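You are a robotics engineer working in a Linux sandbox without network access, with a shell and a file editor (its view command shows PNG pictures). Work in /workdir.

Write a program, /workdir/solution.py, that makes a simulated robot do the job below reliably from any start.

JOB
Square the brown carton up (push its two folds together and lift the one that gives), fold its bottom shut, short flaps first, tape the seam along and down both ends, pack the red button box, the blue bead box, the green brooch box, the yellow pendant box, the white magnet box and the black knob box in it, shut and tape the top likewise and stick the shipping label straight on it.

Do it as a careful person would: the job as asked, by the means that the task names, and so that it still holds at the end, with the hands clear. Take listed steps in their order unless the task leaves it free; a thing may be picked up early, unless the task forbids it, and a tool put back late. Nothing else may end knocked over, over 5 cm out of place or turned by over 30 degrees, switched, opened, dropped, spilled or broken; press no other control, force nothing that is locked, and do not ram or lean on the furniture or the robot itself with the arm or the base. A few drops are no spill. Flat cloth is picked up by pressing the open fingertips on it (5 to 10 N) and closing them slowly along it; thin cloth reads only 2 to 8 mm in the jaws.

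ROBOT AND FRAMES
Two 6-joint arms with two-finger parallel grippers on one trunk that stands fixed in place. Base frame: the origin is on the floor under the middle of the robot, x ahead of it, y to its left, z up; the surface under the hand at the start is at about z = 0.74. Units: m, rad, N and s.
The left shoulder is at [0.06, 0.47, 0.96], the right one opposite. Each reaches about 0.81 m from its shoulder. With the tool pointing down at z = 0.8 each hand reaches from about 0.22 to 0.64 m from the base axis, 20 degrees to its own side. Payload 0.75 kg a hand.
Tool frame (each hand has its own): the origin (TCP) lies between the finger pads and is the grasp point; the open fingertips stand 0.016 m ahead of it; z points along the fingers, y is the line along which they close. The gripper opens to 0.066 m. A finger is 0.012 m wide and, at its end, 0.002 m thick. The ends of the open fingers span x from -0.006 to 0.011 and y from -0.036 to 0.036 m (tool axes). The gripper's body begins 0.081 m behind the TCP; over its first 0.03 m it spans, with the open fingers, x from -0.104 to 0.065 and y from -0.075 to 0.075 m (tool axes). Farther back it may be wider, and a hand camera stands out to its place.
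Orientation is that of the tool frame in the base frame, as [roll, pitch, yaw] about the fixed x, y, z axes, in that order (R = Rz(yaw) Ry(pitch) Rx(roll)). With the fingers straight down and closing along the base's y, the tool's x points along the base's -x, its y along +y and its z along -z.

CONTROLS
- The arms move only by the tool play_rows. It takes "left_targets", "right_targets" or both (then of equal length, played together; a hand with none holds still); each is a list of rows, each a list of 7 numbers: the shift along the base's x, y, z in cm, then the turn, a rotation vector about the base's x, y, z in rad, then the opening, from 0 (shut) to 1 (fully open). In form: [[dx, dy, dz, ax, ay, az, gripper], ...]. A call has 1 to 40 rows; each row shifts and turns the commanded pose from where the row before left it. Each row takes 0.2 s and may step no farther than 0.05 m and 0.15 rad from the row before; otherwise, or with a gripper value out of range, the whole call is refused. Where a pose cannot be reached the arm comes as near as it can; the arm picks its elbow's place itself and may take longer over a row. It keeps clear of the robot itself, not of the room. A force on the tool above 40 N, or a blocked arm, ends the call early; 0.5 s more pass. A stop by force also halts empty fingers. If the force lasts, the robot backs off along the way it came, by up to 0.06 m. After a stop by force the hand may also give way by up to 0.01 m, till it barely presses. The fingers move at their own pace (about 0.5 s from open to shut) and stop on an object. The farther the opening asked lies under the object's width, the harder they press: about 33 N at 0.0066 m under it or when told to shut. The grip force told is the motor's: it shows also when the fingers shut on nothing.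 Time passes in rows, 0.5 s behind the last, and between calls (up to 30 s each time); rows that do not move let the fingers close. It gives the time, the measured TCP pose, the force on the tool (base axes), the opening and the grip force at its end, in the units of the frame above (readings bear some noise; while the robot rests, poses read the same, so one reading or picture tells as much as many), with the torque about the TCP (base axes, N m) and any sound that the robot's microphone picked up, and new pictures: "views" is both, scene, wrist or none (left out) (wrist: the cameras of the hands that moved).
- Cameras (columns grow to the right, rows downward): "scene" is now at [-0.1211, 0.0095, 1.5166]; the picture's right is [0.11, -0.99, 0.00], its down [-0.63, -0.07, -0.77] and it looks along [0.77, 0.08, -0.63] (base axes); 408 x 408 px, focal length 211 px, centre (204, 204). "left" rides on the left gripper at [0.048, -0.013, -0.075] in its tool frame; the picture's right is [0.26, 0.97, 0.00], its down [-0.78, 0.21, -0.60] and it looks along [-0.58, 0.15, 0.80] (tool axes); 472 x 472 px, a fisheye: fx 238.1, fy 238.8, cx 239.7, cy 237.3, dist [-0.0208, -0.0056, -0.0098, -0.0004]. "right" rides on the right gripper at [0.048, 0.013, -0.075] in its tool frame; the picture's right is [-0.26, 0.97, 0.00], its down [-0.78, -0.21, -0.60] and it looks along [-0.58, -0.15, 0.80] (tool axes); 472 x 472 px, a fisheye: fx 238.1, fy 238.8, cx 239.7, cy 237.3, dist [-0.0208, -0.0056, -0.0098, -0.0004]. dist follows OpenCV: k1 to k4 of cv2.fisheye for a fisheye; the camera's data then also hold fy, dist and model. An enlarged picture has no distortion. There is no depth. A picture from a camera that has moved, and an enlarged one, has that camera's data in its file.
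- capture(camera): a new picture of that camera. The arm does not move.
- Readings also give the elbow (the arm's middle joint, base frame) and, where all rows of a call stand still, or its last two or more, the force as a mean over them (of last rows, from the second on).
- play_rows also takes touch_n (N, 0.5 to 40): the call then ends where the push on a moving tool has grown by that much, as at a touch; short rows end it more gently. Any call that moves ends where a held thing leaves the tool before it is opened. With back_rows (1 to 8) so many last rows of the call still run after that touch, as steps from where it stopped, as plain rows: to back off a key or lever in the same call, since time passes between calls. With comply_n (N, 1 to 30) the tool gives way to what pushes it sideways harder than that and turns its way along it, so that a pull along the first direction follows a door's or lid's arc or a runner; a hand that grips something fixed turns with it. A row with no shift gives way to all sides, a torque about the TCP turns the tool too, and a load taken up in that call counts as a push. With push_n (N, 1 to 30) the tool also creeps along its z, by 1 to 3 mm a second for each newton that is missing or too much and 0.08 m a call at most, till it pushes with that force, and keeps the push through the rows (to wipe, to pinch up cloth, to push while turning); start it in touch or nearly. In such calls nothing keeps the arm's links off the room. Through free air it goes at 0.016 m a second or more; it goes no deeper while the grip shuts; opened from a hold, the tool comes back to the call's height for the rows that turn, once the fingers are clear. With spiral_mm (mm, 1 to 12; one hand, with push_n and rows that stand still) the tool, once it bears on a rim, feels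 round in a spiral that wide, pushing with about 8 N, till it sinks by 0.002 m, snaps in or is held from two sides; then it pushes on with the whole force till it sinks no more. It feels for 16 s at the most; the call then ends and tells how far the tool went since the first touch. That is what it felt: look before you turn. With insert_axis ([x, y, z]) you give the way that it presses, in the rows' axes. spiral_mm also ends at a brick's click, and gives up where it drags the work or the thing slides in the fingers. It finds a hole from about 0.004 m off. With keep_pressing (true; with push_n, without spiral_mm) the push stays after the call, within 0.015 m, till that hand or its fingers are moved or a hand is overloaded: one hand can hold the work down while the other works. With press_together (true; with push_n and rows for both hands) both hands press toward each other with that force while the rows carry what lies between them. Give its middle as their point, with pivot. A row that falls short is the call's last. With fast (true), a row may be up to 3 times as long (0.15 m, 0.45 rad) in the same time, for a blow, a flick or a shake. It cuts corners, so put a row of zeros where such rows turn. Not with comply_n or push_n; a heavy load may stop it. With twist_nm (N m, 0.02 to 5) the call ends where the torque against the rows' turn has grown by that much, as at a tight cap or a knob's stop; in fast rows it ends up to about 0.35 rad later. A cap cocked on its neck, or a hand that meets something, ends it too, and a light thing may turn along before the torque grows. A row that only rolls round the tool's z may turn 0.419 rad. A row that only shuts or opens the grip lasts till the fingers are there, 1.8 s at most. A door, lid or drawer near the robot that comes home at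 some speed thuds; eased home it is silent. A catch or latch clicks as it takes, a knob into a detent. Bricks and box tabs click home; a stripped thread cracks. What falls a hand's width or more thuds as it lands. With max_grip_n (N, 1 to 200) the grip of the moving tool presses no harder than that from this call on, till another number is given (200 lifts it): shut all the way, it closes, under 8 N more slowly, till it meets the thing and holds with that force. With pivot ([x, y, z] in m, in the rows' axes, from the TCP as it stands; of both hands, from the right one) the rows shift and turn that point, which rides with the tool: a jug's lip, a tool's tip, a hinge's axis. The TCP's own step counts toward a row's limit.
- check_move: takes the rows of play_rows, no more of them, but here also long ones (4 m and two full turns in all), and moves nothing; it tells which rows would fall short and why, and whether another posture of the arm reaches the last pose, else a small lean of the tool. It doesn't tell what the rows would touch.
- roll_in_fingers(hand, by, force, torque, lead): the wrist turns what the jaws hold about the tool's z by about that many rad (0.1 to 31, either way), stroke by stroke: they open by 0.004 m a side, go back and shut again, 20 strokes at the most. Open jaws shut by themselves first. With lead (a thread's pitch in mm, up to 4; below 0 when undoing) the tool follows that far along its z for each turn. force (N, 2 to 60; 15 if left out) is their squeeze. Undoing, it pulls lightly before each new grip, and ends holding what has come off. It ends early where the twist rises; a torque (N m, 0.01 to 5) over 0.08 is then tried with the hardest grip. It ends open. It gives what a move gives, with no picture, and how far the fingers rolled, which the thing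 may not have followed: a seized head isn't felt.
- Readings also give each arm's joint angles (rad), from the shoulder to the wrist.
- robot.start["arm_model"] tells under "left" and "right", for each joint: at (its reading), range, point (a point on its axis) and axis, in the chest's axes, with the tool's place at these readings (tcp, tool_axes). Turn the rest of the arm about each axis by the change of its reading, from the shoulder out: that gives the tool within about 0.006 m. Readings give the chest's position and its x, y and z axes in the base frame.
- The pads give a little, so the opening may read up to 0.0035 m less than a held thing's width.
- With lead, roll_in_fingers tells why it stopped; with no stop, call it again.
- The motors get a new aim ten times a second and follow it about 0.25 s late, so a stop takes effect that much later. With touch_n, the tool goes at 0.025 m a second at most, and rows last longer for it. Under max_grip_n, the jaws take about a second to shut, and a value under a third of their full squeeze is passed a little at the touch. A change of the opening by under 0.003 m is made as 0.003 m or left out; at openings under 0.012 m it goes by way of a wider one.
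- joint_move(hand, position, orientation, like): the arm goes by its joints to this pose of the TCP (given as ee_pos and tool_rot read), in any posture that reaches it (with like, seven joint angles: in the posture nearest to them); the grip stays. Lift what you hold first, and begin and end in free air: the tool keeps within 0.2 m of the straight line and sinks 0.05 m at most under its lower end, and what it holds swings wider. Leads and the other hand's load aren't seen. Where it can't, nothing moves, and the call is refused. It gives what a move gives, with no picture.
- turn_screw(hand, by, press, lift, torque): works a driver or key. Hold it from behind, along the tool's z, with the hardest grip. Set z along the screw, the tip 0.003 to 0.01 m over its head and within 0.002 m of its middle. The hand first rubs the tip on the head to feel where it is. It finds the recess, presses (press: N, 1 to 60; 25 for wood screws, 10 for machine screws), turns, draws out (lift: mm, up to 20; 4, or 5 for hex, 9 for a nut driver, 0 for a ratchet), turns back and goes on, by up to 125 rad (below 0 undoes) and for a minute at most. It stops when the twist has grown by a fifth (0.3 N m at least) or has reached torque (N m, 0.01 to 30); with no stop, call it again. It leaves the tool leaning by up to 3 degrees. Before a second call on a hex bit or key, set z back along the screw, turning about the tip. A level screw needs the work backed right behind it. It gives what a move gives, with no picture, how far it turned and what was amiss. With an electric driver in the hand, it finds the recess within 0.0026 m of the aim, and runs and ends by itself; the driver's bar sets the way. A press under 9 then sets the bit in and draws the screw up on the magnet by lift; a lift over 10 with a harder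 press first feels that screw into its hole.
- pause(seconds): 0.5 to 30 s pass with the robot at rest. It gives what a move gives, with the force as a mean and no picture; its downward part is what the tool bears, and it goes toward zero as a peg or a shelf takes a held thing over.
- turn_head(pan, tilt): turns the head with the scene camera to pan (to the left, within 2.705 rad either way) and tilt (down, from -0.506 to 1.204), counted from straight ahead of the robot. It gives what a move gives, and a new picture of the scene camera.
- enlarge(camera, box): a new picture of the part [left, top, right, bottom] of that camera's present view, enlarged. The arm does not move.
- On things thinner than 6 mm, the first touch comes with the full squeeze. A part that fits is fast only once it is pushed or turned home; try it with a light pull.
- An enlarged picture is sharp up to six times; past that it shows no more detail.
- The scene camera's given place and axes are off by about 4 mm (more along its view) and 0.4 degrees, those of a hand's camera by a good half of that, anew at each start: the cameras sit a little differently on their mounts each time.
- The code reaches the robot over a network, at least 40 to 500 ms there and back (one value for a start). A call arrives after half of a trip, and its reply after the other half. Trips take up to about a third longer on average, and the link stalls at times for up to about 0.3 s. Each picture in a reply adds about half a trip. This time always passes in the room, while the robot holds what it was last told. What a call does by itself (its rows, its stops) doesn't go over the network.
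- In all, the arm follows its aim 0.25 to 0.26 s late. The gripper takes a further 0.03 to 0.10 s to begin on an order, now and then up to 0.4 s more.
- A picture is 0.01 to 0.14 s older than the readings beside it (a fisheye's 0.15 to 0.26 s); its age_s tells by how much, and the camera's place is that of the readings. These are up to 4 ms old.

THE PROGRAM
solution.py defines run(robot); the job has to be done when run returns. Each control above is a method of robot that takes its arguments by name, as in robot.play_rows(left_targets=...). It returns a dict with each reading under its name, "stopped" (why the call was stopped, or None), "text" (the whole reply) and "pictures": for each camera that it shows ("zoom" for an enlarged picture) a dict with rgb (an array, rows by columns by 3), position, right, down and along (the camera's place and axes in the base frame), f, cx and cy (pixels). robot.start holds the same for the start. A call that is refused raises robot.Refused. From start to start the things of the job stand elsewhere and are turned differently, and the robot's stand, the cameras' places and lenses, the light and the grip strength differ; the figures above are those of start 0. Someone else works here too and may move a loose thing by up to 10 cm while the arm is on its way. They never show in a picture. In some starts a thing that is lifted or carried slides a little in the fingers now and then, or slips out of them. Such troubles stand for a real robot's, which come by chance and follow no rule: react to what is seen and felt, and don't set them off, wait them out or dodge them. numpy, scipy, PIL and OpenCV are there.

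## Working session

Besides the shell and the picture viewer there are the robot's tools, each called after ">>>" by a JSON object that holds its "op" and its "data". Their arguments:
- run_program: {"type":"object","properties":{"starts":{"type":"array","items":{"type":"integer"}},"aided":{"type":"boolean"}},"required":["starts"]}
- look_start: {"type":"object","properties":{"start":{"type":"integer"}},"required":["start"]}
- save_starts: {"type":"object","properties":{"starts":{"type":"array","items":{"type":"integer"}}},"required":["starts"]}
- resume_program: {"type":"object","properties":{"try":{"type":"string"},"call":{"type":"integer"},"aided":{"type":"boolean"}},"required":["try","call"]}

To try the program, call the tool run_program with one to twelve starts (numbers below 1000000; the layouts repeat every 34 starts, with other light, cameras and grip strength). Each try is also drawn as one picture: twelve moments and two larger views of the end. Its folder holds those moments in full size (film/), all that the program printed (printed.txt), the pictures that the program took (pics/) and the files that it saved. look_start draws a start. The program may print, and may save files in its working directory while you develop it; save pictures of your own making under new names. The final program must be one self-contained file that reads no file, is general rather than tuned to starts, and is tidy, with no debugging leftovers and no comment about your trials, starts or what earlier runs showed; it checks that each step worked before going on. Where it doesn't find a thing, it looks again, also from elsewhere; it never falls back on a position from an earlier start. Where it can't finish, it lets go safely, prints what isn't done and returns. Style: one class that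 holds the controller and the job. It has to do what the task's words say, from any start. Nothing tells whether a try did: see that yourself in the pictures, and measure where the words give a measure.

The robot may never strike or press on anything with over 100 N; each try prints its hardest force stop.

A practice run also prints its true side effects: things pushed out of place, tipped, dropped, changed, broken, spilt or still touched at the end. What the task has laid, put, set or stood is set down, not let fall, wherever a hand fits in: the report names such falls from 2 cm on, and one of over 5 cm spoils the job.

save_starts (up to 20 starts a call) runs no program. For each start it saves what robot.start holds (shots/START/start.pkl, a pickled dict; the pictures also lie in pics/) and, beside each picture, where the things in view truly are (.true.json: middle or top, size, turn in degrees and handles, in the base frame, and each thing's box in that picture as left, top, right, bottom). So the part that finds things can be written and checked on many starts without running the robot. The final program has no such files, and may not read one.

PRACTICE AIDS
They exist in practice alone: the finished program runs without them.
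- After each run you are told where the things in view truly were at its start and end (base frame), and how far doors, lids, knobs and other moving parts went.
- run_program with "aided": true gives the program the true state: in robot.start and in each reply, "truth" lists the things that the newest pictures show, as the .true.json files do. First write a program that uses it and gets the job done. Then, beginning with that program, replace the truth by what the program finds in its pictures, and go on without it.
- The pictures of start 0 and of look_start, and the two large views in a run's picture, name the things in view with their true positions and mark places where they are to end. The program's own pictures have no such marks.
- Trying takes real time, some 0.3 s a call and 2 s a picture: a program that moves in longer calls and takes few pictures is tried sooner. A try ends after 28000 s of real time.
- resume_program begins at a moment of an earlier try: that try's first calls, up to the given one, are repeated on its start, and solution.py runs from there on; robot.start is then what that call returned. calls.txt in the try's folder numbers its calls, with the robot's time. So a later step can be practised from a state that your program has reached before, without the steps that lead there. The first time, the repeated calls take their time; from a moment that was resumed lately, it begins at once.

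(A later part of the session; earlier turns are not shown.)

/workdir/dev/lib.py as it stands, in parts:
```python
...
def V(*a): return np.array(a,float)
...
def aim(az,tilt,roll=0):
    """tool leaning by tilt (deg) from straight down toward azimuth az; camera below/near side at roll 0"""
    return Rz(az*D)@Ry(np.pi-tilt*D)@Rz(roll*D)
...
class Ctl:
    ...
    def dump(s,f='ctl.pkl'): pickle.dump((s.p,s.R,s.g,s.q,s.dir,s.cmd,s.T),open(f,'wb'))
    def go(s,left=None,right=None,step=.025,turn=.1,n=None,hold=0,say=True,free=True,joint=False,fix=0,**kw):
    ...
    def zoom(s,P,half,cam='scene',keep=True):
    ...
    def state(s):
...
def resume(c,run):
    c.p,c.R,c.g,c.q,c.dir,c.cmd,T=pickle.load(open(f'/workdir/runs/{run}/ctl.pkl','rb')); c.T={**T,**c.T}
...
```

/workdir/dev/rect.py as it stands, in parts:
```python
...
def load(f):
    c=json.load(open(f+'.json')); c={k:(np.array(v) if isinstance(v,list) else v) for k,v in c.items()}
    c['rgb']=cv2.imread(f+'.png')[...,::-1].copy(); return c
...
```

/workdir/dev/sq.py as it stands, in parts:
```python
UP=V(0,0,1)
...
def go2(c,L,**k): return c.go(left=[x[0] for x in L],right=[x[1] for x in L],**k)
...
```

```bash
cd /workdir && ls && cat dev/lib.py
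```

```text
dev
lv.sh
mk.sh
pics
runs
shots
solution.py
start0
stats0.py
v.png
import numpy as np, cv2, pickle, json
from scipy.spatial.transform import Rotation as Rot
np.set_printoptions(precision=4, suppress=True, linewidth=160)
D=np.pi/180
def Rx(a): c,s=np.cos(a),np.sin(a); return np.array([[1,0,0],[0,c,-s],[0,s,c]])
def Ry(a): c,s=np.cos(a),np.sin(a); return np.array([[c,0,s],[0,1,0],[-s,0,c]])
def Rz(a): c,s=np.cos(a),np.sin(a); return np.array([[c,-s,0],[s,c,0],[0,0,1]])
def V(*a): return np.array(a,float)
def unit(v): v=np.asarray(v,float); return v/np.linalg.norm(v)
def rv(R): return Rot.from_matrix(R).as_rotvec()
def mat(v): return Rot.from_rotvec(v).as_matrix()
def frame(z,y=None,x=None):
    z=unit(z)
    if y is not None:
        x=unit(np.cross(y,z)); y=np.cross(z,x)
    else:
        y=unit(np.cross(z,x)); x=np.cross(y,z)
    return np.c_[x,y,z]
DOWN=np.diag([-1.,1,-1])
def aim(az,tilt,roll=0):
    """tool leaning by tilt (deg) from straight down toward azimuth az; camera below/near side at roll 0"""
    return Rz(az*D)@Ry(np.pi-tilt*D)@Rz(roll*D)
SH={'left':V(.06,.47,.96),'right':V(.06,-.47,.96)}
SG={'left':-1,'right':1}
LO=V(-3.054,-1.815,0.035,-3.054,-1.8326,-3.054);HI=V(3.054,1.2217,3.1067,3.054,2.199,3.054)
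def fk(h,q):
    s=SG[h]; R=Rz(s*q[0])@Ry(q[1]); e=SH[h]+R@V(.0596,0,.3); R=R@Ry(q[2]); w=e+R@V(0,0,.3)
    R=R@Rz(s*q[3])@Ry(q[4])@Rz(s*q[5]); return w+.2*R[:,2],R,e,w
def ik(h,p,R,flip=False):
    s=SG[h]; w=p-.2*R[:,2]-SH[h]; a=np.arctan2(w[1],w[0]); r=np.hypot(w[0],w[1]); d=np.hypot(r,w[2])
    L1=np.hypot(.0596,.3);L2=.3;b=np.arctan2(.0596,.3)
    c=(d*d-L1*L1-L2*L2)/(2*L1*L2)
    if abs(c)>1: return None
    e=np.arccos(c); q2=np.arctan2(r,w[2])-np.arctan2(L2*np.sin(e),L1+L2*np.cos(e))-b; q3=e+b
    M=(Rz(a)@Ry(q2+q3)).T@R
    q5=np.arccos(np.clip(M[2,2],-1,1)); q4=np.arctan2(M[1,2],M[0,2]); q6=np.arctan2(M[2,1],-M[2,0])
    if flip: q5=-q5; q4=(q4+2*np.pi)%(2*np.pi)-np.pi; q6=(q6+2*np.pi)%(2*np.pi)-np.pi
    return V(s*a,q2,q3,s*q4,q5,s*q6)
def okq(q): return q is not None and np.all(q>LO) and np.all(q<HI)
def project(c,P):
    d=np.atleast_2d(P)-c['position']; x=d@c['right'];y=d@c['down'];z=d@c['along']
    if c.get('model')=='fisheye':
        r=np.hypot(x,y)+1e-12;t=np.arctan2(r,z);k=c['dist'];td=t*(1+k[0]*t**2+k[1]*t**4+k[2]*t**6+k[3]*t**8)
        return np.c_[c['cx']+c['f']*td*x/r,c['cy']+c['fy']*td*y/r]
    return np.c_[c['cx']+c['f']*x/z,c['cy']+c['f']*y/z]
def ray(c,u,v):
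    return unit(c['along']+(u-c['cx'])/c['f']*np.array(c['right'])+(v-c['cy'])/c['f']*np.array(c['down']))
def onz(c,u,v,z):
    d=ray(c,u,v); return c['position']+d*(z-c['position'][2])/d[2]
def iknear(h,p,R,q0):
    best=None
    for f in (False,True):
        q=ik(h,p,R,f)
        if q is None: return None
        for j in (3,5): q[j]+=2*np.pi*np.round((q0[j]-q[j])/(2*np.pi))
        if best is None or np.abs(q-q0).sum()<np.abs(best-q0).sum(): best=q
    return best
PLAY=V(.003,.012,.008,.003,.004,.002)
class Ctl:
    def __init__(s,robot):
        s.robot=robot; s.r=robot.start; s.T={}; s.n=0; s.cam={}; s.ims=[]
        s.p={};s.R={};s.g={};s.q={};s.dir={};s.cmd={}
        for h in SH:
            s.sync(h); s.g[h]=min(1,s.r[h+'_grip_width']/.066); 
            if s.g[h]>.98: s.g[h]=1
            if s.r[h+'_grasp_force']>3: s.g[h]=0
        s.take(s.r)
    def pos(s,h): return np.array(s.r[h+'_ee_pos'])
    def rot(s,h): return Rot.from_euler('xyz',s.r[h+'_tool_rot']).as_matrix()
    def F(s,h): return np.array(s.r[h+'_ft_force'])
    def qm(s,h): return iknear(h,s.pos(h),s.rot(h),np.array(s.r[h+'_joint angles'])[[0,1,3,4,5,6]])
    def sync(s,h):
        s.p[h]=s.pos(h); s.R[h]=s.rot(h); s.q[h]=s.qm(h); s.dir[h]=np.zeros(6); s.cmd[h]=(s.p[h],s.R[h])
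    def take(s,r):
        if 'left_ee_pos' in r: s.r=r
        for t in r.get('truth') or []: s.T[t['name'].replace('brown carton ','')]=t
        for k,v in (r.get('pictures') or {}).items(): s.cam[k]=v
        return r
    def dump(s,f='ctl.pkl'): pickle.dump((s.p,s.R,s.g,s.q,s.dir,s.cmd,s.T),open(f,'wb'))
    def go(s,left=None,right=None,step=.025,turn=.1,n=None,hold=0,say=True,free=True,joint=False,fix=0,**kw):
        W={h:(list(w) if isinstance(w,list) else [w]) for h,w in(('left',left),('right',right)) if w is not None}
        m=max(len(w) for w in W.values()); N=np.ones(m,int); Q={}
        for h,w in W.items():
            w+= [(None,None,None)]*(m-len(w)); p,R,g,q=s.p[h],s.R[h],s.g[h],s.q[h]; Q[h]=[]
            for i,(p1,R1,g1) in enumerate(w):
                p1=p if p1 is None else np.asarray(p1,float); R1=R if R1 is None else R1; g1=g if g1 is None else g1
                w[i]=(p1,R1,g1); L=np.linalg.norm(p1-p); A=np.linalg.norm(rv(R1@R.T))
                if joint:
                    q1=ik(h,p1,R1,joint=='flip'); assert okq(q1),(h,p1,q1)
                    F=[fk(h,q+(q1-q)*t) for t in np.linspace(0,1,21)]; q=q1; Q[h].append(q1)
                    L=20*max(np.linalg.norm(a[0]-b[0]) for a,b in zip(F,F[1:])); A=20*max(np.linalg.norm(rv(a[1]@b[1].T)) for a,b in zip(F,F[1:]))
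                N[i]=max(N[i],np.ceil(L/step-1e-6),np.ceil(A/turn-1e-6),n or 1); p,R=p1,R1
        rows={};track={}
        for h,w in W.items():
            p,R,g,q,d,(cp,cR)=s.p[h],s.R[h],s.g[h],s.q[h],s.dir[h],s.cmd[h]; rows[h]=[];track[h]=[]
            for i,((p1,R1,g1),k) in enumerate(zip(w,N)):
                om=rv(R1@R.T); qa=q
                for t in np.arange(1,k+1)/k:
                    q1=qa+(Q[h][i]-qa)*t if joint else iknear(h,p+(p1-p)*t,mat(om*t)@R,q)
                    assert okq(q1),(h,p+(p1-p)*t,q1)
                    d=np.clip(d+(q1-q)/.002,-1,1); q=q1
                    a,B,_,_=fk(h,q+PLAY*d); gg=float(np.clip(g+(g1-g)*t,0,1))
                    dp=a-cp; dw=rv(B@cR.T); dp*=min(1,.0495/(np.linalg.norm(dp)+1e-9)); dw*=min(1,.148/(np.linalg.norm(dw)+1e-9))
                    cp=cp+dp;cR=mat(dw)@cR
                    rows[h].append([*map(float,dp*100),*map(float,dw),gg]); track[h].append((q,d,(cp,cR),gg))
                p,R,g=p1,R1,g1
            rows[h]+=[[0]*6+[rows[h][-1][6]]]*hold; track[h]+=[track[h][-1]]*hold
        tot=int(N.sum())+hold
        for a in range(0,tot,40):
            r=s.take(s.robot.play_rows(**{h+'_targets':x[a:a+40] for h,x in rows.items()},**kw))
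            for h in rows:
                s.q[h],s.dir[h],s.cmd[h],s.g[h]=track[h][min(a+40,tot)-1]; s.p[h],s.R[h]=fk(h,s.q[h])[:2]
            if r['stopped']: break
        if say:
            extra=[l for l in r['text'].split('\n') if not l.startswith(('left_','right_','chest','head','time_s')) and 'joints allow' not in l]
            print(f"t{r['time_s']:.0f}",*[f"{h[0]}{np.round(s.pos(h)*1000).astype(int)} e{np.round((s.pos(h)-s.p[h])*1000).astype(int)} r{np.linalg.norm(rv(s.rot(h)@s.R[h].T))/D:.1f} F{np.round(s.F(h)).astype(int)}"+(f" w{r[h+'_grip_width']*1000:.1f}/{r[h+'_grasp_force']:.0f}" if s.g[h]<.99 else '') for h in rows])
            extra=[l[:90] for l in extra if not l.startswith("stops so far")]
            if r["stopped"] or extra: print("   STOP",extra)
        for h in rows:
            if r['stopped']: s.sync(h)
            elif free is True or free==h:
                s.cmd[h]=fk(h,s.qm(h)+PLAY*s.dir[h])[:2]; s.q[h]=s.qm(h)
        if fix and not r['stopped']:
            bad=[h for h in rows if np.linalg.norm(s.pos(h)-s.p[h])>.002]
            if bad: return s.go(**{h:(None,None,None) for h in bad},fix=fix-1,say=say,hold=1)
        return r
    def one(s,h,w,**kw): return s.go(**{h:w},**kw)
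    def shot(s,cam='scene'):
        s.take(s.robot.capture(camera=cam)); im=s.cam[cam]['rgb']; s.ims.append(im); return s.cam[cam]
    def zoom(s,P,half,cam='scene',keep=True):
        if cam=='scene' and cam not in s.cam: s.shot(); s.ims.pop()
        c=s.cam.get('scene')
        if cam!='scene':
            c=dict(model='fisheye',f=238.1,fy=238.8,cx=239.7,cy=237.3,dist=[-0.0208,-0.0056,-0.0098,-0.0004],rgb=np.zeros((472,1))); h=cam; R=s.rot(h); sg=1 if h=='left' else -1
            c['position']=s.pos(h)+R@V(.048,-.013*sg,-.075); c['right']=R@V(.26*sg,.97,0); c['down']=R@V(-.78,.21*sg,-.6); c['along']=R@V(-.58,.15*sg,.8)
        u,v=project(c,P)[0]; W=c['rgb'].shape[0]
        k=half/np.linalg.norm(np.asarray(P)-c['position'])*c['f']; k=min(k,W/2)
        u=np.clip(u,k,W-k); v=np.clip(v,k,W-k)
        s.take(s.robot.enlarge(camera=cam,box=[int(u-k),int(v-k),int(u-k)+int(2*k),int(v-k)+int(2*k)]))
        if keep: s.ims.append(s.cam['zoom']['rgb'])
        return s.cam['zoom']
    def sheet(s,name='sheet',cols=3,size=450):
        if not s.ims: return
        a=[cv2.resize(np.ascontiguousarray(i[...,::-1]),(size,size),interpolation=cv2.INTER_CUBIC) for i in s.ims]
        for i,x in enumerate(a): cv2.putText(x,str(i),(4,20),0,.7,(0,255,255),2)
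        cols=min(cols,len(a))
        while len(a)%cols: a.append(a[0]*0)
        cv2.imwrite(name+'.png',np.vstack([np.hstack(a[i:i+cols]) for i in range(0,len(a),cols)])); s.ims=[]
    def state(s):
        t=s.take(s.robot.capture(camera='scene')).get('truth') or []
        o=[]
        for x in t:
            n=x['name']
            if n=='brown carton': o.append(f"C{x['centre']} yaw{x['yaw']} tilt{x.get('tilt')}")
            elif 'now' in x: o.append(''.join(w[0] for w in n.split()[2:])+f"={x['now']:.0f}")
            elif 'inside' in n: o.append(f"in{x['top']} {x['yaw']}")
        print('   ',' '.join(sorted(o)))
    def carton(s):
        t=s.T['inside']; y=t['yaw']*D; return np.array(t['top'])+.042*V(-np.sin(y),np.cos(y),0)
def run(robot):
    c=Ctl(robot)
    try: main(c)
    finally: c.sheet(cols=getattr(c,'cols',3),size=getattr(c,'size',420))
def resume(c,run):
    c.p,c.R,c.g,c.q,c.dir,c.cmd,T=pickle.load(open(f'/workdir/runs/{run}/ctl.pkl','rb')); c.T={**T,**c.T}
def lookat(h,cam,target,roll_hint=V(0,0,1)):
    """tool pose that puts the wrist camera at cam looking at target (fingers' side up in the picture)"""
    sg=1 if h=='left' else -1
    a=unit(target-cam); dn=unit(roll_hint-a*(a@roll_hint)); W=np.c_[np.cross(dn,a),dn,a]
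    A=unit(V(-.58,.15*sg,.8)); r=unit(V(.26*sg,.97,0)); r=unit(r-A*(A@r)); C=np.c_[r,np.cross(A,r),A]
    R=W@C.T; return cam-R@V(.048,-.013*sg,-.075),R
```

```bash
cd /workdir && cat dev/sq.py && cat dev/e14.py && cat dev/mock.py && cat mk.sh lv.sh && ls runs | tail -40
```

```text
UP=V(0,0,1)
def tipw(P,R,g=1):
    """waypoint that puts the leading corner of the fingertips at P"""
    return (P-R@V(-.006,0,.016),R,g)
def go2(c,L,**k): return c.go(left=[x[0] for x in L],right=[x[1] for x in L],**k)
def slide(c,M,yaw,M2,yaw2):
    def at(M,yaw,z):
        u=V(-np.sin(yaw*D),np.cos(yaw*D),0); P=V(M[0],M[1],z)
        return tipw(P+.11*u,aim(yaw-90,20)),tipw(P-.11*u,aim(yaw+90,20))
    go2(c,[at(M,yaw,.85)],say=False); go2(c,[at(M,yaw,.775)],fix=1,say=False)
    go2(c,[at(M,yaw,.746)],free=False,step=.01,say=False); go2(c,[at(M2,yaw2,.746)],free=False,step=.008,n=4,say=False)
    go2(c,[at(M2,yaw2,.79)],step=.01,say=False)
def open5(c):
    x=.465
    RL=aim(-90,15); RR=aim(90,15)
    c.go(left=(V(x,.222,.85),RL,1),right=(V(x,-.166,.85),RR,1),say=False)
    c.go(left=(V(x,.222,.785),RL,1),right=(V(x,-.166,.785),RR,1),fix=1,say=False)
    c.go(left=(V(x,.222,.758),RL,1),right=(V(x,-.166,.759),RR,1),free=False,step=.01,say=False)
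    c.go(left=(V(x,.208,.758),RL,1),right=(V(x,-.148,.759),RR,1),step=.005,free=False,say=False)
    for a in (10,30):
        t=a*D
        c.go(right=(V(x,-.005-.142*np.cos(t),.757+.142*np.sin(t)),aim(90,15+a/3),1),left=(V(x,.208+a*.00005,.758),aim(-90,15+min(a,60)/3),1),step=.008,free=False,say=False)
def square(c,C,yaw,goal,top=150):
    u=V(-np.sin(yaw*D),np.cos(yaw*D),0)
    A0=V(C[0],C[1],.745)-.105*u
    def at(th,over,dz=0,back=0):
        psi=45*D*np.clip((th-60)/90,0,1); t=np.pi-th*D+psi
        w=np.cos(t)*u+np.sin(t)*UP; f=np.cos(psi)*u+np.sin(psi)*UP
        B=.21*f; Cc=.15*w
        k=np.clip((th-30)/60,0,1); A=A0*(1-k)+k*(V(*goal,.745)-.105*u)
        d=unit(B-Cc); lean=15+30*np.clip(th/90,0,1)
        return tipw(A+B-d*over/2+UP*dz,aim(yaw-90,lean)),tipw(A+Cc+d*over/2+UP*dz,aim(yaw+90,lean))
    for seq in ((45,60),(75,),(90,),(105,),(120,),(135,),(top,),(135,120),(105,90)):
        go2(c,[at(a,.025 if seq[0]<=seq[-1] else .012) for a in seq],free=False,step=.012); c.state()
        if seq[-1] in (120,top): c.zoom(V(.43,0.02,.85),.28)
    go2(c,[at(90,-.06,.01)],free=False,step=.012); c.state(); c.zoom(V(.43,0.02,.85),.28)
def turn(c,M,yaw,a0,a1,M2,yaw2=None,g=.55,half=.109,top=.9,lean=42):
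    """two-hand squeeze on the end walls, roll about the long axis from a0 to a1 (hand angles)"""
    yaw2=yaw if yaw2 is None else yaw2
    def at(M,yaw,a,o):
        Z=Rz(yaw*D); u=Z@V(0,1,0)
        return tipw(M+u*(half-o/2),Z@Ry(a*D)@aim(-90,lean),g),tipw(M-u*(half-o/2),Z@Ry(a*D)@aim(90,lean),g)
    u=Rz(yaw*D)@V(0,1,0)
    go2(c,[at(M,yaw,a0,-.04)],fix=1,say=False); over=.02
    for i in range(3):
        go2(c,[at(M,yaw,a0,over)],free=False,step=.008,hold=1)
        d=(c.pos('left')-c.p['left']-c.pos('right')+c.p['right'])@u
        if d>.015: break
        over+=.02-d
    H=V(M[0],M[1],top); H2=V(M2[0],M2[1],top)
    go2(c,[at(H,yaw,a0,over)]+[at(H+(H2-H)*t,yaw+(yaw2-yaw)*t,a0+(a1-a0)*t,over) for t in(.25,.5,.75,1)],free=False,step=.015,turn=.08); c.state()
    go2(c,[at(M2,yaw2,a1,over)],free=False,step=.01); c.state()
    go2(c,[at(M2,yaw2,a1,-.02)],free=False,step=.01,say=False); c.state()
def stand(c,h,M,F,M2,yaw2,lean=15,off=.04):
    """M tube centre lying, F centre of the upper flap; pinch it and stand the tube at M2"""
    s=SG[h]; G=F+V(-.008,-s*off,0); R0=Ry(-90*D)@aim(90*s,lean)
    c.one(h,(G-.07*R0[:,2]+V(0,0,.05),R0,.6),joint=True,say=False)
    c.one(h,(G-.05*R0[:,2],R0,.6),fix=1,say=False); c.one(h,(G,R0,.6),fix=1)
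    c.one(h,(None,None,0),hold=4,free=False); c.state()
    W=[]
    for t in np.linspace(0,1,7)[1:]:
        Q=Rz(yaw2*t*D)@Ry(95*D*t); Mt=M+(M2-M)*t; Mt[2]=.74+.075*np.cos(t*np.pi/2)+.123*np.sin(t*np.pi/2)+.025*min(1,3*t)
        W.append((Mt+Q@(G-M),Q@R0,0))
    c.one(h,W,step=.015,turn=.08); c.state(); c.zoom(M2,.25)
    Q=Rz(yaw2*D)@Ry(90*D); P=V(M2[0],M2[1],.861)+Q@(G-M)
    c.one(h,(P,Q@R0,0),step=.008,free=False); c.one(h,(None,None,.6),hold=3,free=False,say=False)
    c.one(h,(P-.06*(Q@R0)[:,2],None,.6),say=False); c.state(); c.zoom(M2,.25)
def main(c):
    resume(c,'027_start4')
    c.go(left=(V(.4,.28,.95),aim(-60,20),1),right=(V(.33,-.17,.98),aim(60,30),1),say=False)
    stand(c,'right',V(.448,.036,.815),V(.363,.015,.89),V(.40,.02,.863),0)
    c.dump()
    for k,t in c.T.items():
        if 'flap' in k or 'wall' in k or k in('inside','brown carton'): print(k,t.get('centre',t.get('top')),t.get('yaw'),t.get('now'))
"""dry run: python3 dev/mock.py START [RUN]  (perfect tracking, stale truth)"""
import sys,os,runpy,io,contextlib; sys.path.insert(0,'/workdir/dev')
from lib import *
class Robot:
    class Refused(Exception): pass
    def __init__(s,start,run=None):
        st=pickle.load(open(f'/workdir/shots/{start}/start.pkl','rb')); s.pics={k:st.get(k) or st['pictures'][k] for k in('scene','left','right')}
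        s.truth=[t for c in ('scene','left','right') for t in json.load(open(f'/workdir/shots/{start}/pics/000_{c}.true.json'))['things']]
        s.q={h:np.array(st[h+'_joint angles'])[[0,1,3,4,5,6]] for h in SH}; s.g={h:1 for h in SH}; s.t=0; s.n=0
        if run:
            p,R,s.g,s.q,_,_,T=pickle.load(open(f'/workdir/runs/{run}/ctl.pkl','rb'))[:7]; s.truth=list(T.values())
        s.c={h:fk(h,s.q[h])[:2] for h in SH}; s.start=s.reply()
    def reply(s):
        s.n+=1; r={'stopped':None,'text':'','time_s':s.t,'truth':s.truth,'pictures':{**s.pics,'zoom':s.pics['scene']}}
        for h in SH:
            p,R=fk(h,s.q[h])[:2]; r.update({h+'_ee_pos':p,h+'_tool_rot':Rot.from_matrix(R).as_euler('xyz'),h+'_ft_force':np.zeros(3),h+'_ft_torque':np.zeros(3),h+'_grip_width':s.g[h]*.066,h+'_grasp_force':0.,h+'_joint angles':np.insert(s.q[h],2,0)})
        return r
    def play_rows(s,**k):
        for h in SH:
            for r in k.get(h+'_targets',[]):
                p,R=s.c[h]; s.c[h]=(p+np.array(r[:3])/100,mat(r[3:6])@R); q=iknear(h,*s.c[h],s.q[h]); s.g[h]=r[6]
                if q is not None: s.q[h]=s.q[h]+np.sign(q-s.q[h])*np.maximum(np.abs(q-s.q[h])-PLAY,0)
        s.t+=.5+.2*max(len(k.get(h+'_targets',[])) for h in SH); return s.reply()
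    def __getattr__(s,n): return lambda **k: s.reply()
os.makedirs('/tmp/mock',exist_ok=True); os.chdir('/tmp/mock'); r=Robot(*sys.argv[1:3])
with contextlib.redirect_stdout(io.StringIO()): runpy.run_path('/workdir/solution.py')['run'](r)
print('mock ok',round(r.t),'s',r.n,'calls')
#!/bin/bash
cat /workdir/dev/lib.py "$@" > /workdir/solution.py
#!/bin/bash
cd /workdir; d=$(ls -dt runs/* | head -1); if [ -f $d/${1:-sheet}.png ]; then cp $d/${1:-sheet}.png v.png; else python3 -c "
import cv2; cv2.imwrite('v.png',cv2.imread('$d/film.png')[600:,120:520])"; echo nosheet; fi; date +%T
002_start1
003_start1
005_start4
006_start4
007_start14
007_start4
008_start4
009_start4
010_start4
011_start4
012_start4
013_start4
014_start4
015_start4
016_start4
017_start4
018_start4
019_start4
020_start4
021_start4
022_start4
023_start4
024_start4
025_start4
026_start4
027_start4
028_start4
029_start4
```

View /workdir/start0/pics/000_scene.png

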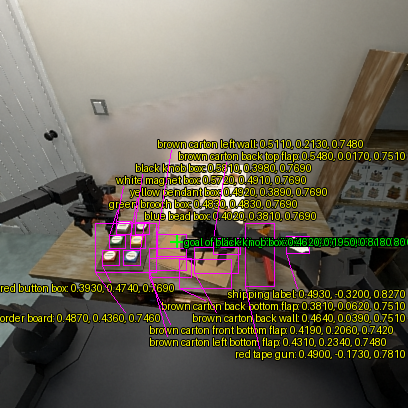

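```bash
cd /workdir && cat shots/4/pics/000_scene.true.json | python3 -c "
import json,sys
d=json.load(sys.stdin)
for t in d['things']: print(t)
"; ls pics | head -30; ls runs/027_start4
```

```text
{'name': 'red button box', 'centre': [0.395, 0.397, 0.769], 'size': [0.052, 0.052, 0.034], 'yaw': -87.0, 'tilt': 0, 'foot_top_z': [0.752, 0.786], 'box': [102, 251, 119, 265]}
{'name': 'brown carton inside', 'top': [0.423, 0.1, 0.818], 'size': [0.198, 0.138], 'yaw': -90.0}
{'name': 'blue bead box', 'centre': [0.395, 0.303, 0.769], 'size': [0.052, 0.052, 0.034], 'yaw': -94.0, 'tilt': 0, 'foot_top_z': [0.752, 0.786], 'box': [124, 250, 140, 265]}
{'name': 'green brooch box', 'centre': [0.485, 0.397, 0.769], 'size': [0.052, 0.052, 0.034], 'yaw': -89.0, 'tilt': 0, 'foot_top_z': [0.752, 0.786], 'box': [109, 235, 125, 248]}
{'name': 'yellow pendant box', 'centre': [0.485, 0.303, 0.769], 'size': [0.052, 0.052, 0.034], 'yaw': -87.0, 'tilt': 0, 'foot_top_z': [0.752, 0.786], 'box': [130, 235, 144, 248]}
{'name': 'white magnet box', 'centre': [0.575, 0.397, 0.769], 'size': [0.052, 0.052, 0.034], 'yaw': -94.0, 'tilt': 0, 'foot_top_z': [0.752, 0.786], 'box': [115, 222, 130, 234]}
{'name': 'black knob box', 'centre': [0.575, 0.303, 0.769], 'size': [0.052, 0.052, 0.034], 'yaw': -89.0, 'tilt': 0, 'foot_top_z': [0.752, 0.786], 'box': [134, 222, 147, 234]}
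{'name': 'shipping label', 'centre': [0.5, -0.407, 0.827], 'size': [0.076, 0.114, 0.0], 'yaw': -90.0, 'tilt': 0, 'foot_top_z': [0.826, 0.828]}
{'name': 'brown carton back bottom flap', 'centre': [0.379, -0.05, 0.751], 'handles': [[0.349, -0.084, 0.751]], 'moves': 'turns', 'axis': [0.0, -1.0, 0.0], 'pivot': [0.417, -0.05, 0.751], 'now': 0.0, 'shut_open': [90.0, 0.0], 'box': [188, 253, 234, 269]}
{'name': 'brown carton front bottom flap', 'centre': [0.379, 0.1, 0.742], 'handles': [[0.349, 0.134, 0.742]], 'moves': 'turns', 'axis': [0.0, 1.0, 0.0], 'pivot': [0.417, 0.1, 0.742], 'now': 0.0, 'shut_open': [90.0, 0.0], 'box': [154, 255, 200, 271]}
{'name': 'brown carton left bottom flap', 'centre': [0.383, 0.13, 0.748], 'handles': [[0.353, 0.106, 0.749]], 'moves': 'turns', 'axis': [0.0, -1.0, 0.03], 'pivot': [0.421, 0.13, 0.748], 'now': 0.0, 'shut_open': [90.0, 0.0], 'box': [154, 254, 187, 270]}
{'name': 'brown carton back wall', 'centre': [0.466, -0.05, 0.751], 'moves': 'turns', 'axis': [-1.0, 0.0, 0.0], 'pivot': [0.466, -0.155, 0.749], 'now': 178.0, 'shut_open': [90.0, 0.0], 'box': [188, 237, 233, 254]}
{'name': 'brown carton left wall', 'centre': [0.465, 0.13, 0.748], 'moves': 'turns', 'axis': [-1.0, 0.0, 0.0], 'pivot': [0.466, 0.055, 0.749], 'now': 2.0, 'shut_open': [90.0, 0.0], 'box': [156, 239, 188, 255]}
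{'name': 'brown carton back top flap', 'centre': [0.552, -0.05, 0.751], 'handles': [[0.582, -0.05, 0.751]], 'moves': 'turns', 'axis': [0.0, 1.0, 0.0], 'pivot': [0.514, -0.05, 0.751], 'now': 0.0, 'shut_open': [90.0, 0.0], 'box': [189, 226, 229, 238]}
{'name': 'brown carton front top flap', 'centre': [0.552, 0.1, 0.742], 'handles': [[0.582, 0.1, 0.742]], 'moves': 'turns', 'axis': [0.0, -1.0, 0.0], 'pivot': [0.514, 0.1, 0.742], 'now': 0.0, 'shut_open': [90.0, 0.0]}
{'name': 'brown carton left top flap', 'centre': [0.548, 0.13, 0.748], 'handles': [[0.578, 0.13, 0.748]], 'moves': 'turns', 'axis': [0.0, 1.0, -0.03], 'pivot': [0.51, 0.13, 0.748], 'now': 0.0, 'shut_open': [90.0, 0.0], 'box': [159, 228, 188, 240]}
calls.txt
ctl.pkl
film
film.png
pics
printed.txt
sheet.png
solution.py
```

```bash
cd /workdir && sed -i "s/V(.40,.02,.863),0)/V(.40,.02,.863),0,lean=30)/" dev/e14.py && ./mk.sh dev/sq.py dev/e14.py && python3 dev/mock.py 4 027_start4
```

```text
mock ok 21 s 15 calls
```

>>> {"op": "resume_program", "data": {"try": "027_start4", "call": 32, "aided": true}}

```text
start 4: the program ran to its end; ended at 49 s after 14 calls; force stops 0; side effects: none; picture: runs/030_start4/film.png
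truly, at the start (base frame, m): red button box middle [0.395, 0.397, 0.769], turned -87.0 degrees; brown carton inside top [0.423, 0.1, 0.818], turned -90.0 degrees; blue bead box middle [0.395, 0.303, 0.769], turned -94.0 degrees; green brooch box middle [0.485, 0.397, 0.769], turned -89.0 degrees; yellow pendant box middle [0.485, 0.303, 0.769], turned -87.0 degrees; white magnet box middle [0.575, 0.397, 0.769], turned -94.0 degrees; black knob box middle [0.575, 0.303, 0.769], turned -89.0 degrees; shipping label middle [0.5, -0.407, 0.827], turned -90.0 degrees; brown carton back bottom flap middle [0.379, -0.05, 0.751], turned to 0.0 degrees (shut 90.0, open 0.0); brown carton front bottom flap middle [0.379, 0.1, 0.742], turned to 0.0 degrees (shut 90.0, open 0.0); brown carton left bottom flap middle [0.383, 0.13, 0.748], turned to 0.0 degrees (shut 90.0, open 0.0); brown carton back wall middle [0.466, -0.05, 0.751], turned to 178.0 degrees (shut 90.0, open 0.0); brown carton left wall middle [0.465, 0.13, 0.748], turned to 2.0 degrees (shut 90.0, open 0.0); brown carton back top flap middle [0.552, -0.05, 0.751], turned to 0.0 degrees (shut 90.0, open 0.0); brown carton front top flap middle [0.552, 0.1, 0.742], turned to 0.0 degrees (shut 90.0, open 0.0); brown carton left top flap middle [0.548, 0.13, 0.748], turned to 0.0 degrees (shut 90.0, open 0.0)
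truly, at the end (base frame, m): brown carton middle [0.329, 0.044, 0.864], turned -93.0 degrees; red button box middle [0.395, 0.397, 0.769], turned -87.0 degrees; brown carton inside top [0.405, 0.04, 0.906], turned -93.0 degrees; blue bead box middle [0.395, 0.303, 0.769], turned -94.0 degrees; green brooch box middle [0.485, 0.397, 0.769], turned -89.0 degrees; yellow pendant box middle [0.485, 0.303, 0.769], turned -87.0 degrees; white magnet box middle [0.575, 0.397, 0.769], turned -94.0 degrees; black knob box middle [0.575, 0.303, 0.769], turned -89.0 degrees; shipping label middle [0.5, -0.407, 0.827], turned -90.0 degrees; brown carton back bottom flap middle [0.475, 0.0, 0.95], turned to 1.5 degrees (shut 90.0, open 0.0); brown carton right bottom flap middle [0.396, -0.085, 0.946], turned to -0.1 degrees (shut 90.0, open 0.0); brown carton left bottom flap middle [0.408, 0.129, 0.946], turned to 0.0 degrees (shut 90.0, open 0.0); brown carton back wall middle [0.476, 0.0, 0.864], turned to 104.3 degrees (shut 90.0, open 0.0); brown carton right wall middle [0.397, -0.084, 0.864], turned to 75.7 degrees (shut 90.0, open 0.0); brown carton left wall middle [0.408, 0.129, 0.864], turned to 75.7 degrees (shut 90.0, open 0.0); brown carton front bottom flap middle [0.329, 0.044, 0.95], turned to 1.1 degrees (shut 90.0, open 0.0)
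truly, parts that move: brown carton back bottom flap turns from 90 (shut) to 0 (open) degrees: 0 at the start, -2.1 to 1.6 on the way, 1.5 at the end; brown carton front bottom flap turns from 90 (shut) to 0 (open) degrees: 0 at the start, 0 to 1.1 on the way, 1.1 at the end; brown carton left bottom flap turns from 90 (shut) to 0 (open) degrees: 0 at the start, 0 to 0 on the way, 0 at the end; brown carton back wall turns from 90 (shut) to 0 (open) degrees: 178 at the start, 104.2 to 178 on the way, 104.3 at the end; brown carton left wall turns from 90 (shut) to 0 (open) degrees: 2 at the start, 2 to 75.8 on the way, 75.7 at the end; brown carton back top flap turns from 90 (shut) to 0 (open) degrees: 0 at the start, 0 to 0.4 on the way, 0.4 at the end; brown carton front top flap turns from 90 (shut) to 0 (open) degrees: 0 at the start, 0 to 0 on the way, 0 at the end; brown carton left top flap turns from 90 (shut) to 0 (open) degrees: 0 at the start, 0 to 0 on the way, 0 at the end
t38 r[355 -26 889] e[ 0 -1 -1] r0.4 F[-2 -5  2] w41.1/0
t39 r[357 -24 894] e[2 1 4] r0.9 F[-2 -6  7] w2.6/33
    C[0.451, 0.067, 0.742] yaw-89.0 tilt0 bbf=2 btf=0 bw=110 fbf=1 lbf=0 lw=70 rbf=-0 rtf=-0 rw=70
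t45 r[485 -40 970] e[ 2  1 -5] r1.9 F[-11  -9  -3] w2.2/33
    C[0.333, 0.045, 0.869] yaw-94.0 tilt92 bbf=-2 btf=0 bw=104 fbf=1 in[0.411, 0.04, 0.909] -94.0 lbf=0 lw=76 rbf=-0 rw=76
t46 r[475 -39 967] e[ 0  2 13] r1.5 F[ 8  7 10] w2.2/33
    C[0.329, 0.044, 0.864] yaw-93.0 tilt90 bbf=2 bw=104 fbf=1 in[0.405, 0.04, 0.906] -93.0 lbf=0 ltf=0 lw=76 rbf=-0 rw=76
inside [0.405, 0.04, 0.906] -93.0 None
back bottom flap [0.475, 0.0, 0.95] None 1.5
front bottom flap [0.329, 0.044, 0.95] None 1.1
left bottom flap [0.408, 0.129, 0.946] None 0.0
back wall [0.476, 0.0, 0.864] None 104.3
left wall [0.408, 0.129, 0.864] None 75.7
back top flap [0.476, 0.0, 0.778] None 0.4
front top flap [0.556, 0.079, 0.745] None 0.0
left top flap [0.408, 0.129, 0.782] None 0.0
right bottom flap [0.396, -0.085, 0.946] None -0.1
brown carton [0.329, 0.044, 0.864] -93.0 None
right wall [0.397, -0.084, 0.864] None 75.7
right top flap [0.534, -0.064, 0.813] None -0.0
```

```bash
cd /workdir && ./lv.sh
```

```text
05:35:43
```

View /workdir/v.png

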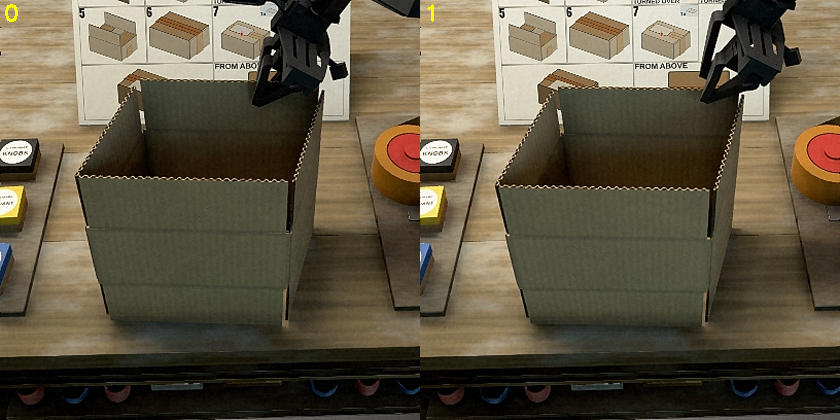

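```bash
cd /workdir
cat runs/030_start4/calls.txt | tail -5
cat > dev/e15.py <<'E'
def main(c):
    resume(c,'030_start4')
    HL=V(.408,.125,.912); HR=V(.397,-.080,.912); n=V(.29,.957,0); azn=np.degrees(np.arctan2(n[1],n[0]))
    def at(a,r=.05,out=0):
        t=a*D; lean=45-15*np.clip((a-60)/60,0,1); w=[]
        for H,s in((HL,1),(HR,-1)):
            d=np.cos(t)*UP-s*np.sin(t)*n; o=s*np.cos(t)*n+np.sin(t)*UP
            R=aim(azn+90+90*s,lean); w.append((H+r*d+o*(.004+out)-.016*R[:,2],R,.3))
        return w
    c.go(right=(V(.42,-.12,1.05),None,.3),say=False)
    a=at(0,.11,.03); c.go(left=a[0],right=a[1],joint=True,say=False)
    go2(c,[at(0,.05,.02)],fix=1)
    for seq in((0,15),(30,45),(60,75),(90,),(75,60,45,30,15),(30,45,60,75,90,105),(120,),(135,),(120,105,90,75,60,45,30)):
        go2(c,[at(a) for a in seq],free=False,step=.012); c.state()
        if seq[-1] in(90,135,30,15): c.zoom(V(.4,.02,.92),.22)
    c.dump()
E
./mk.sh dev/sq.py dev/e15.py && python3 dev/mock.py 4 030_start4
```

```text
42 46.2 s play_rows
43 47.8 s play_rows
44 49.0 s play_rows
45 49.1 s capture
46 49.2 s enlarge
mock ok 20 s 27 calls
```

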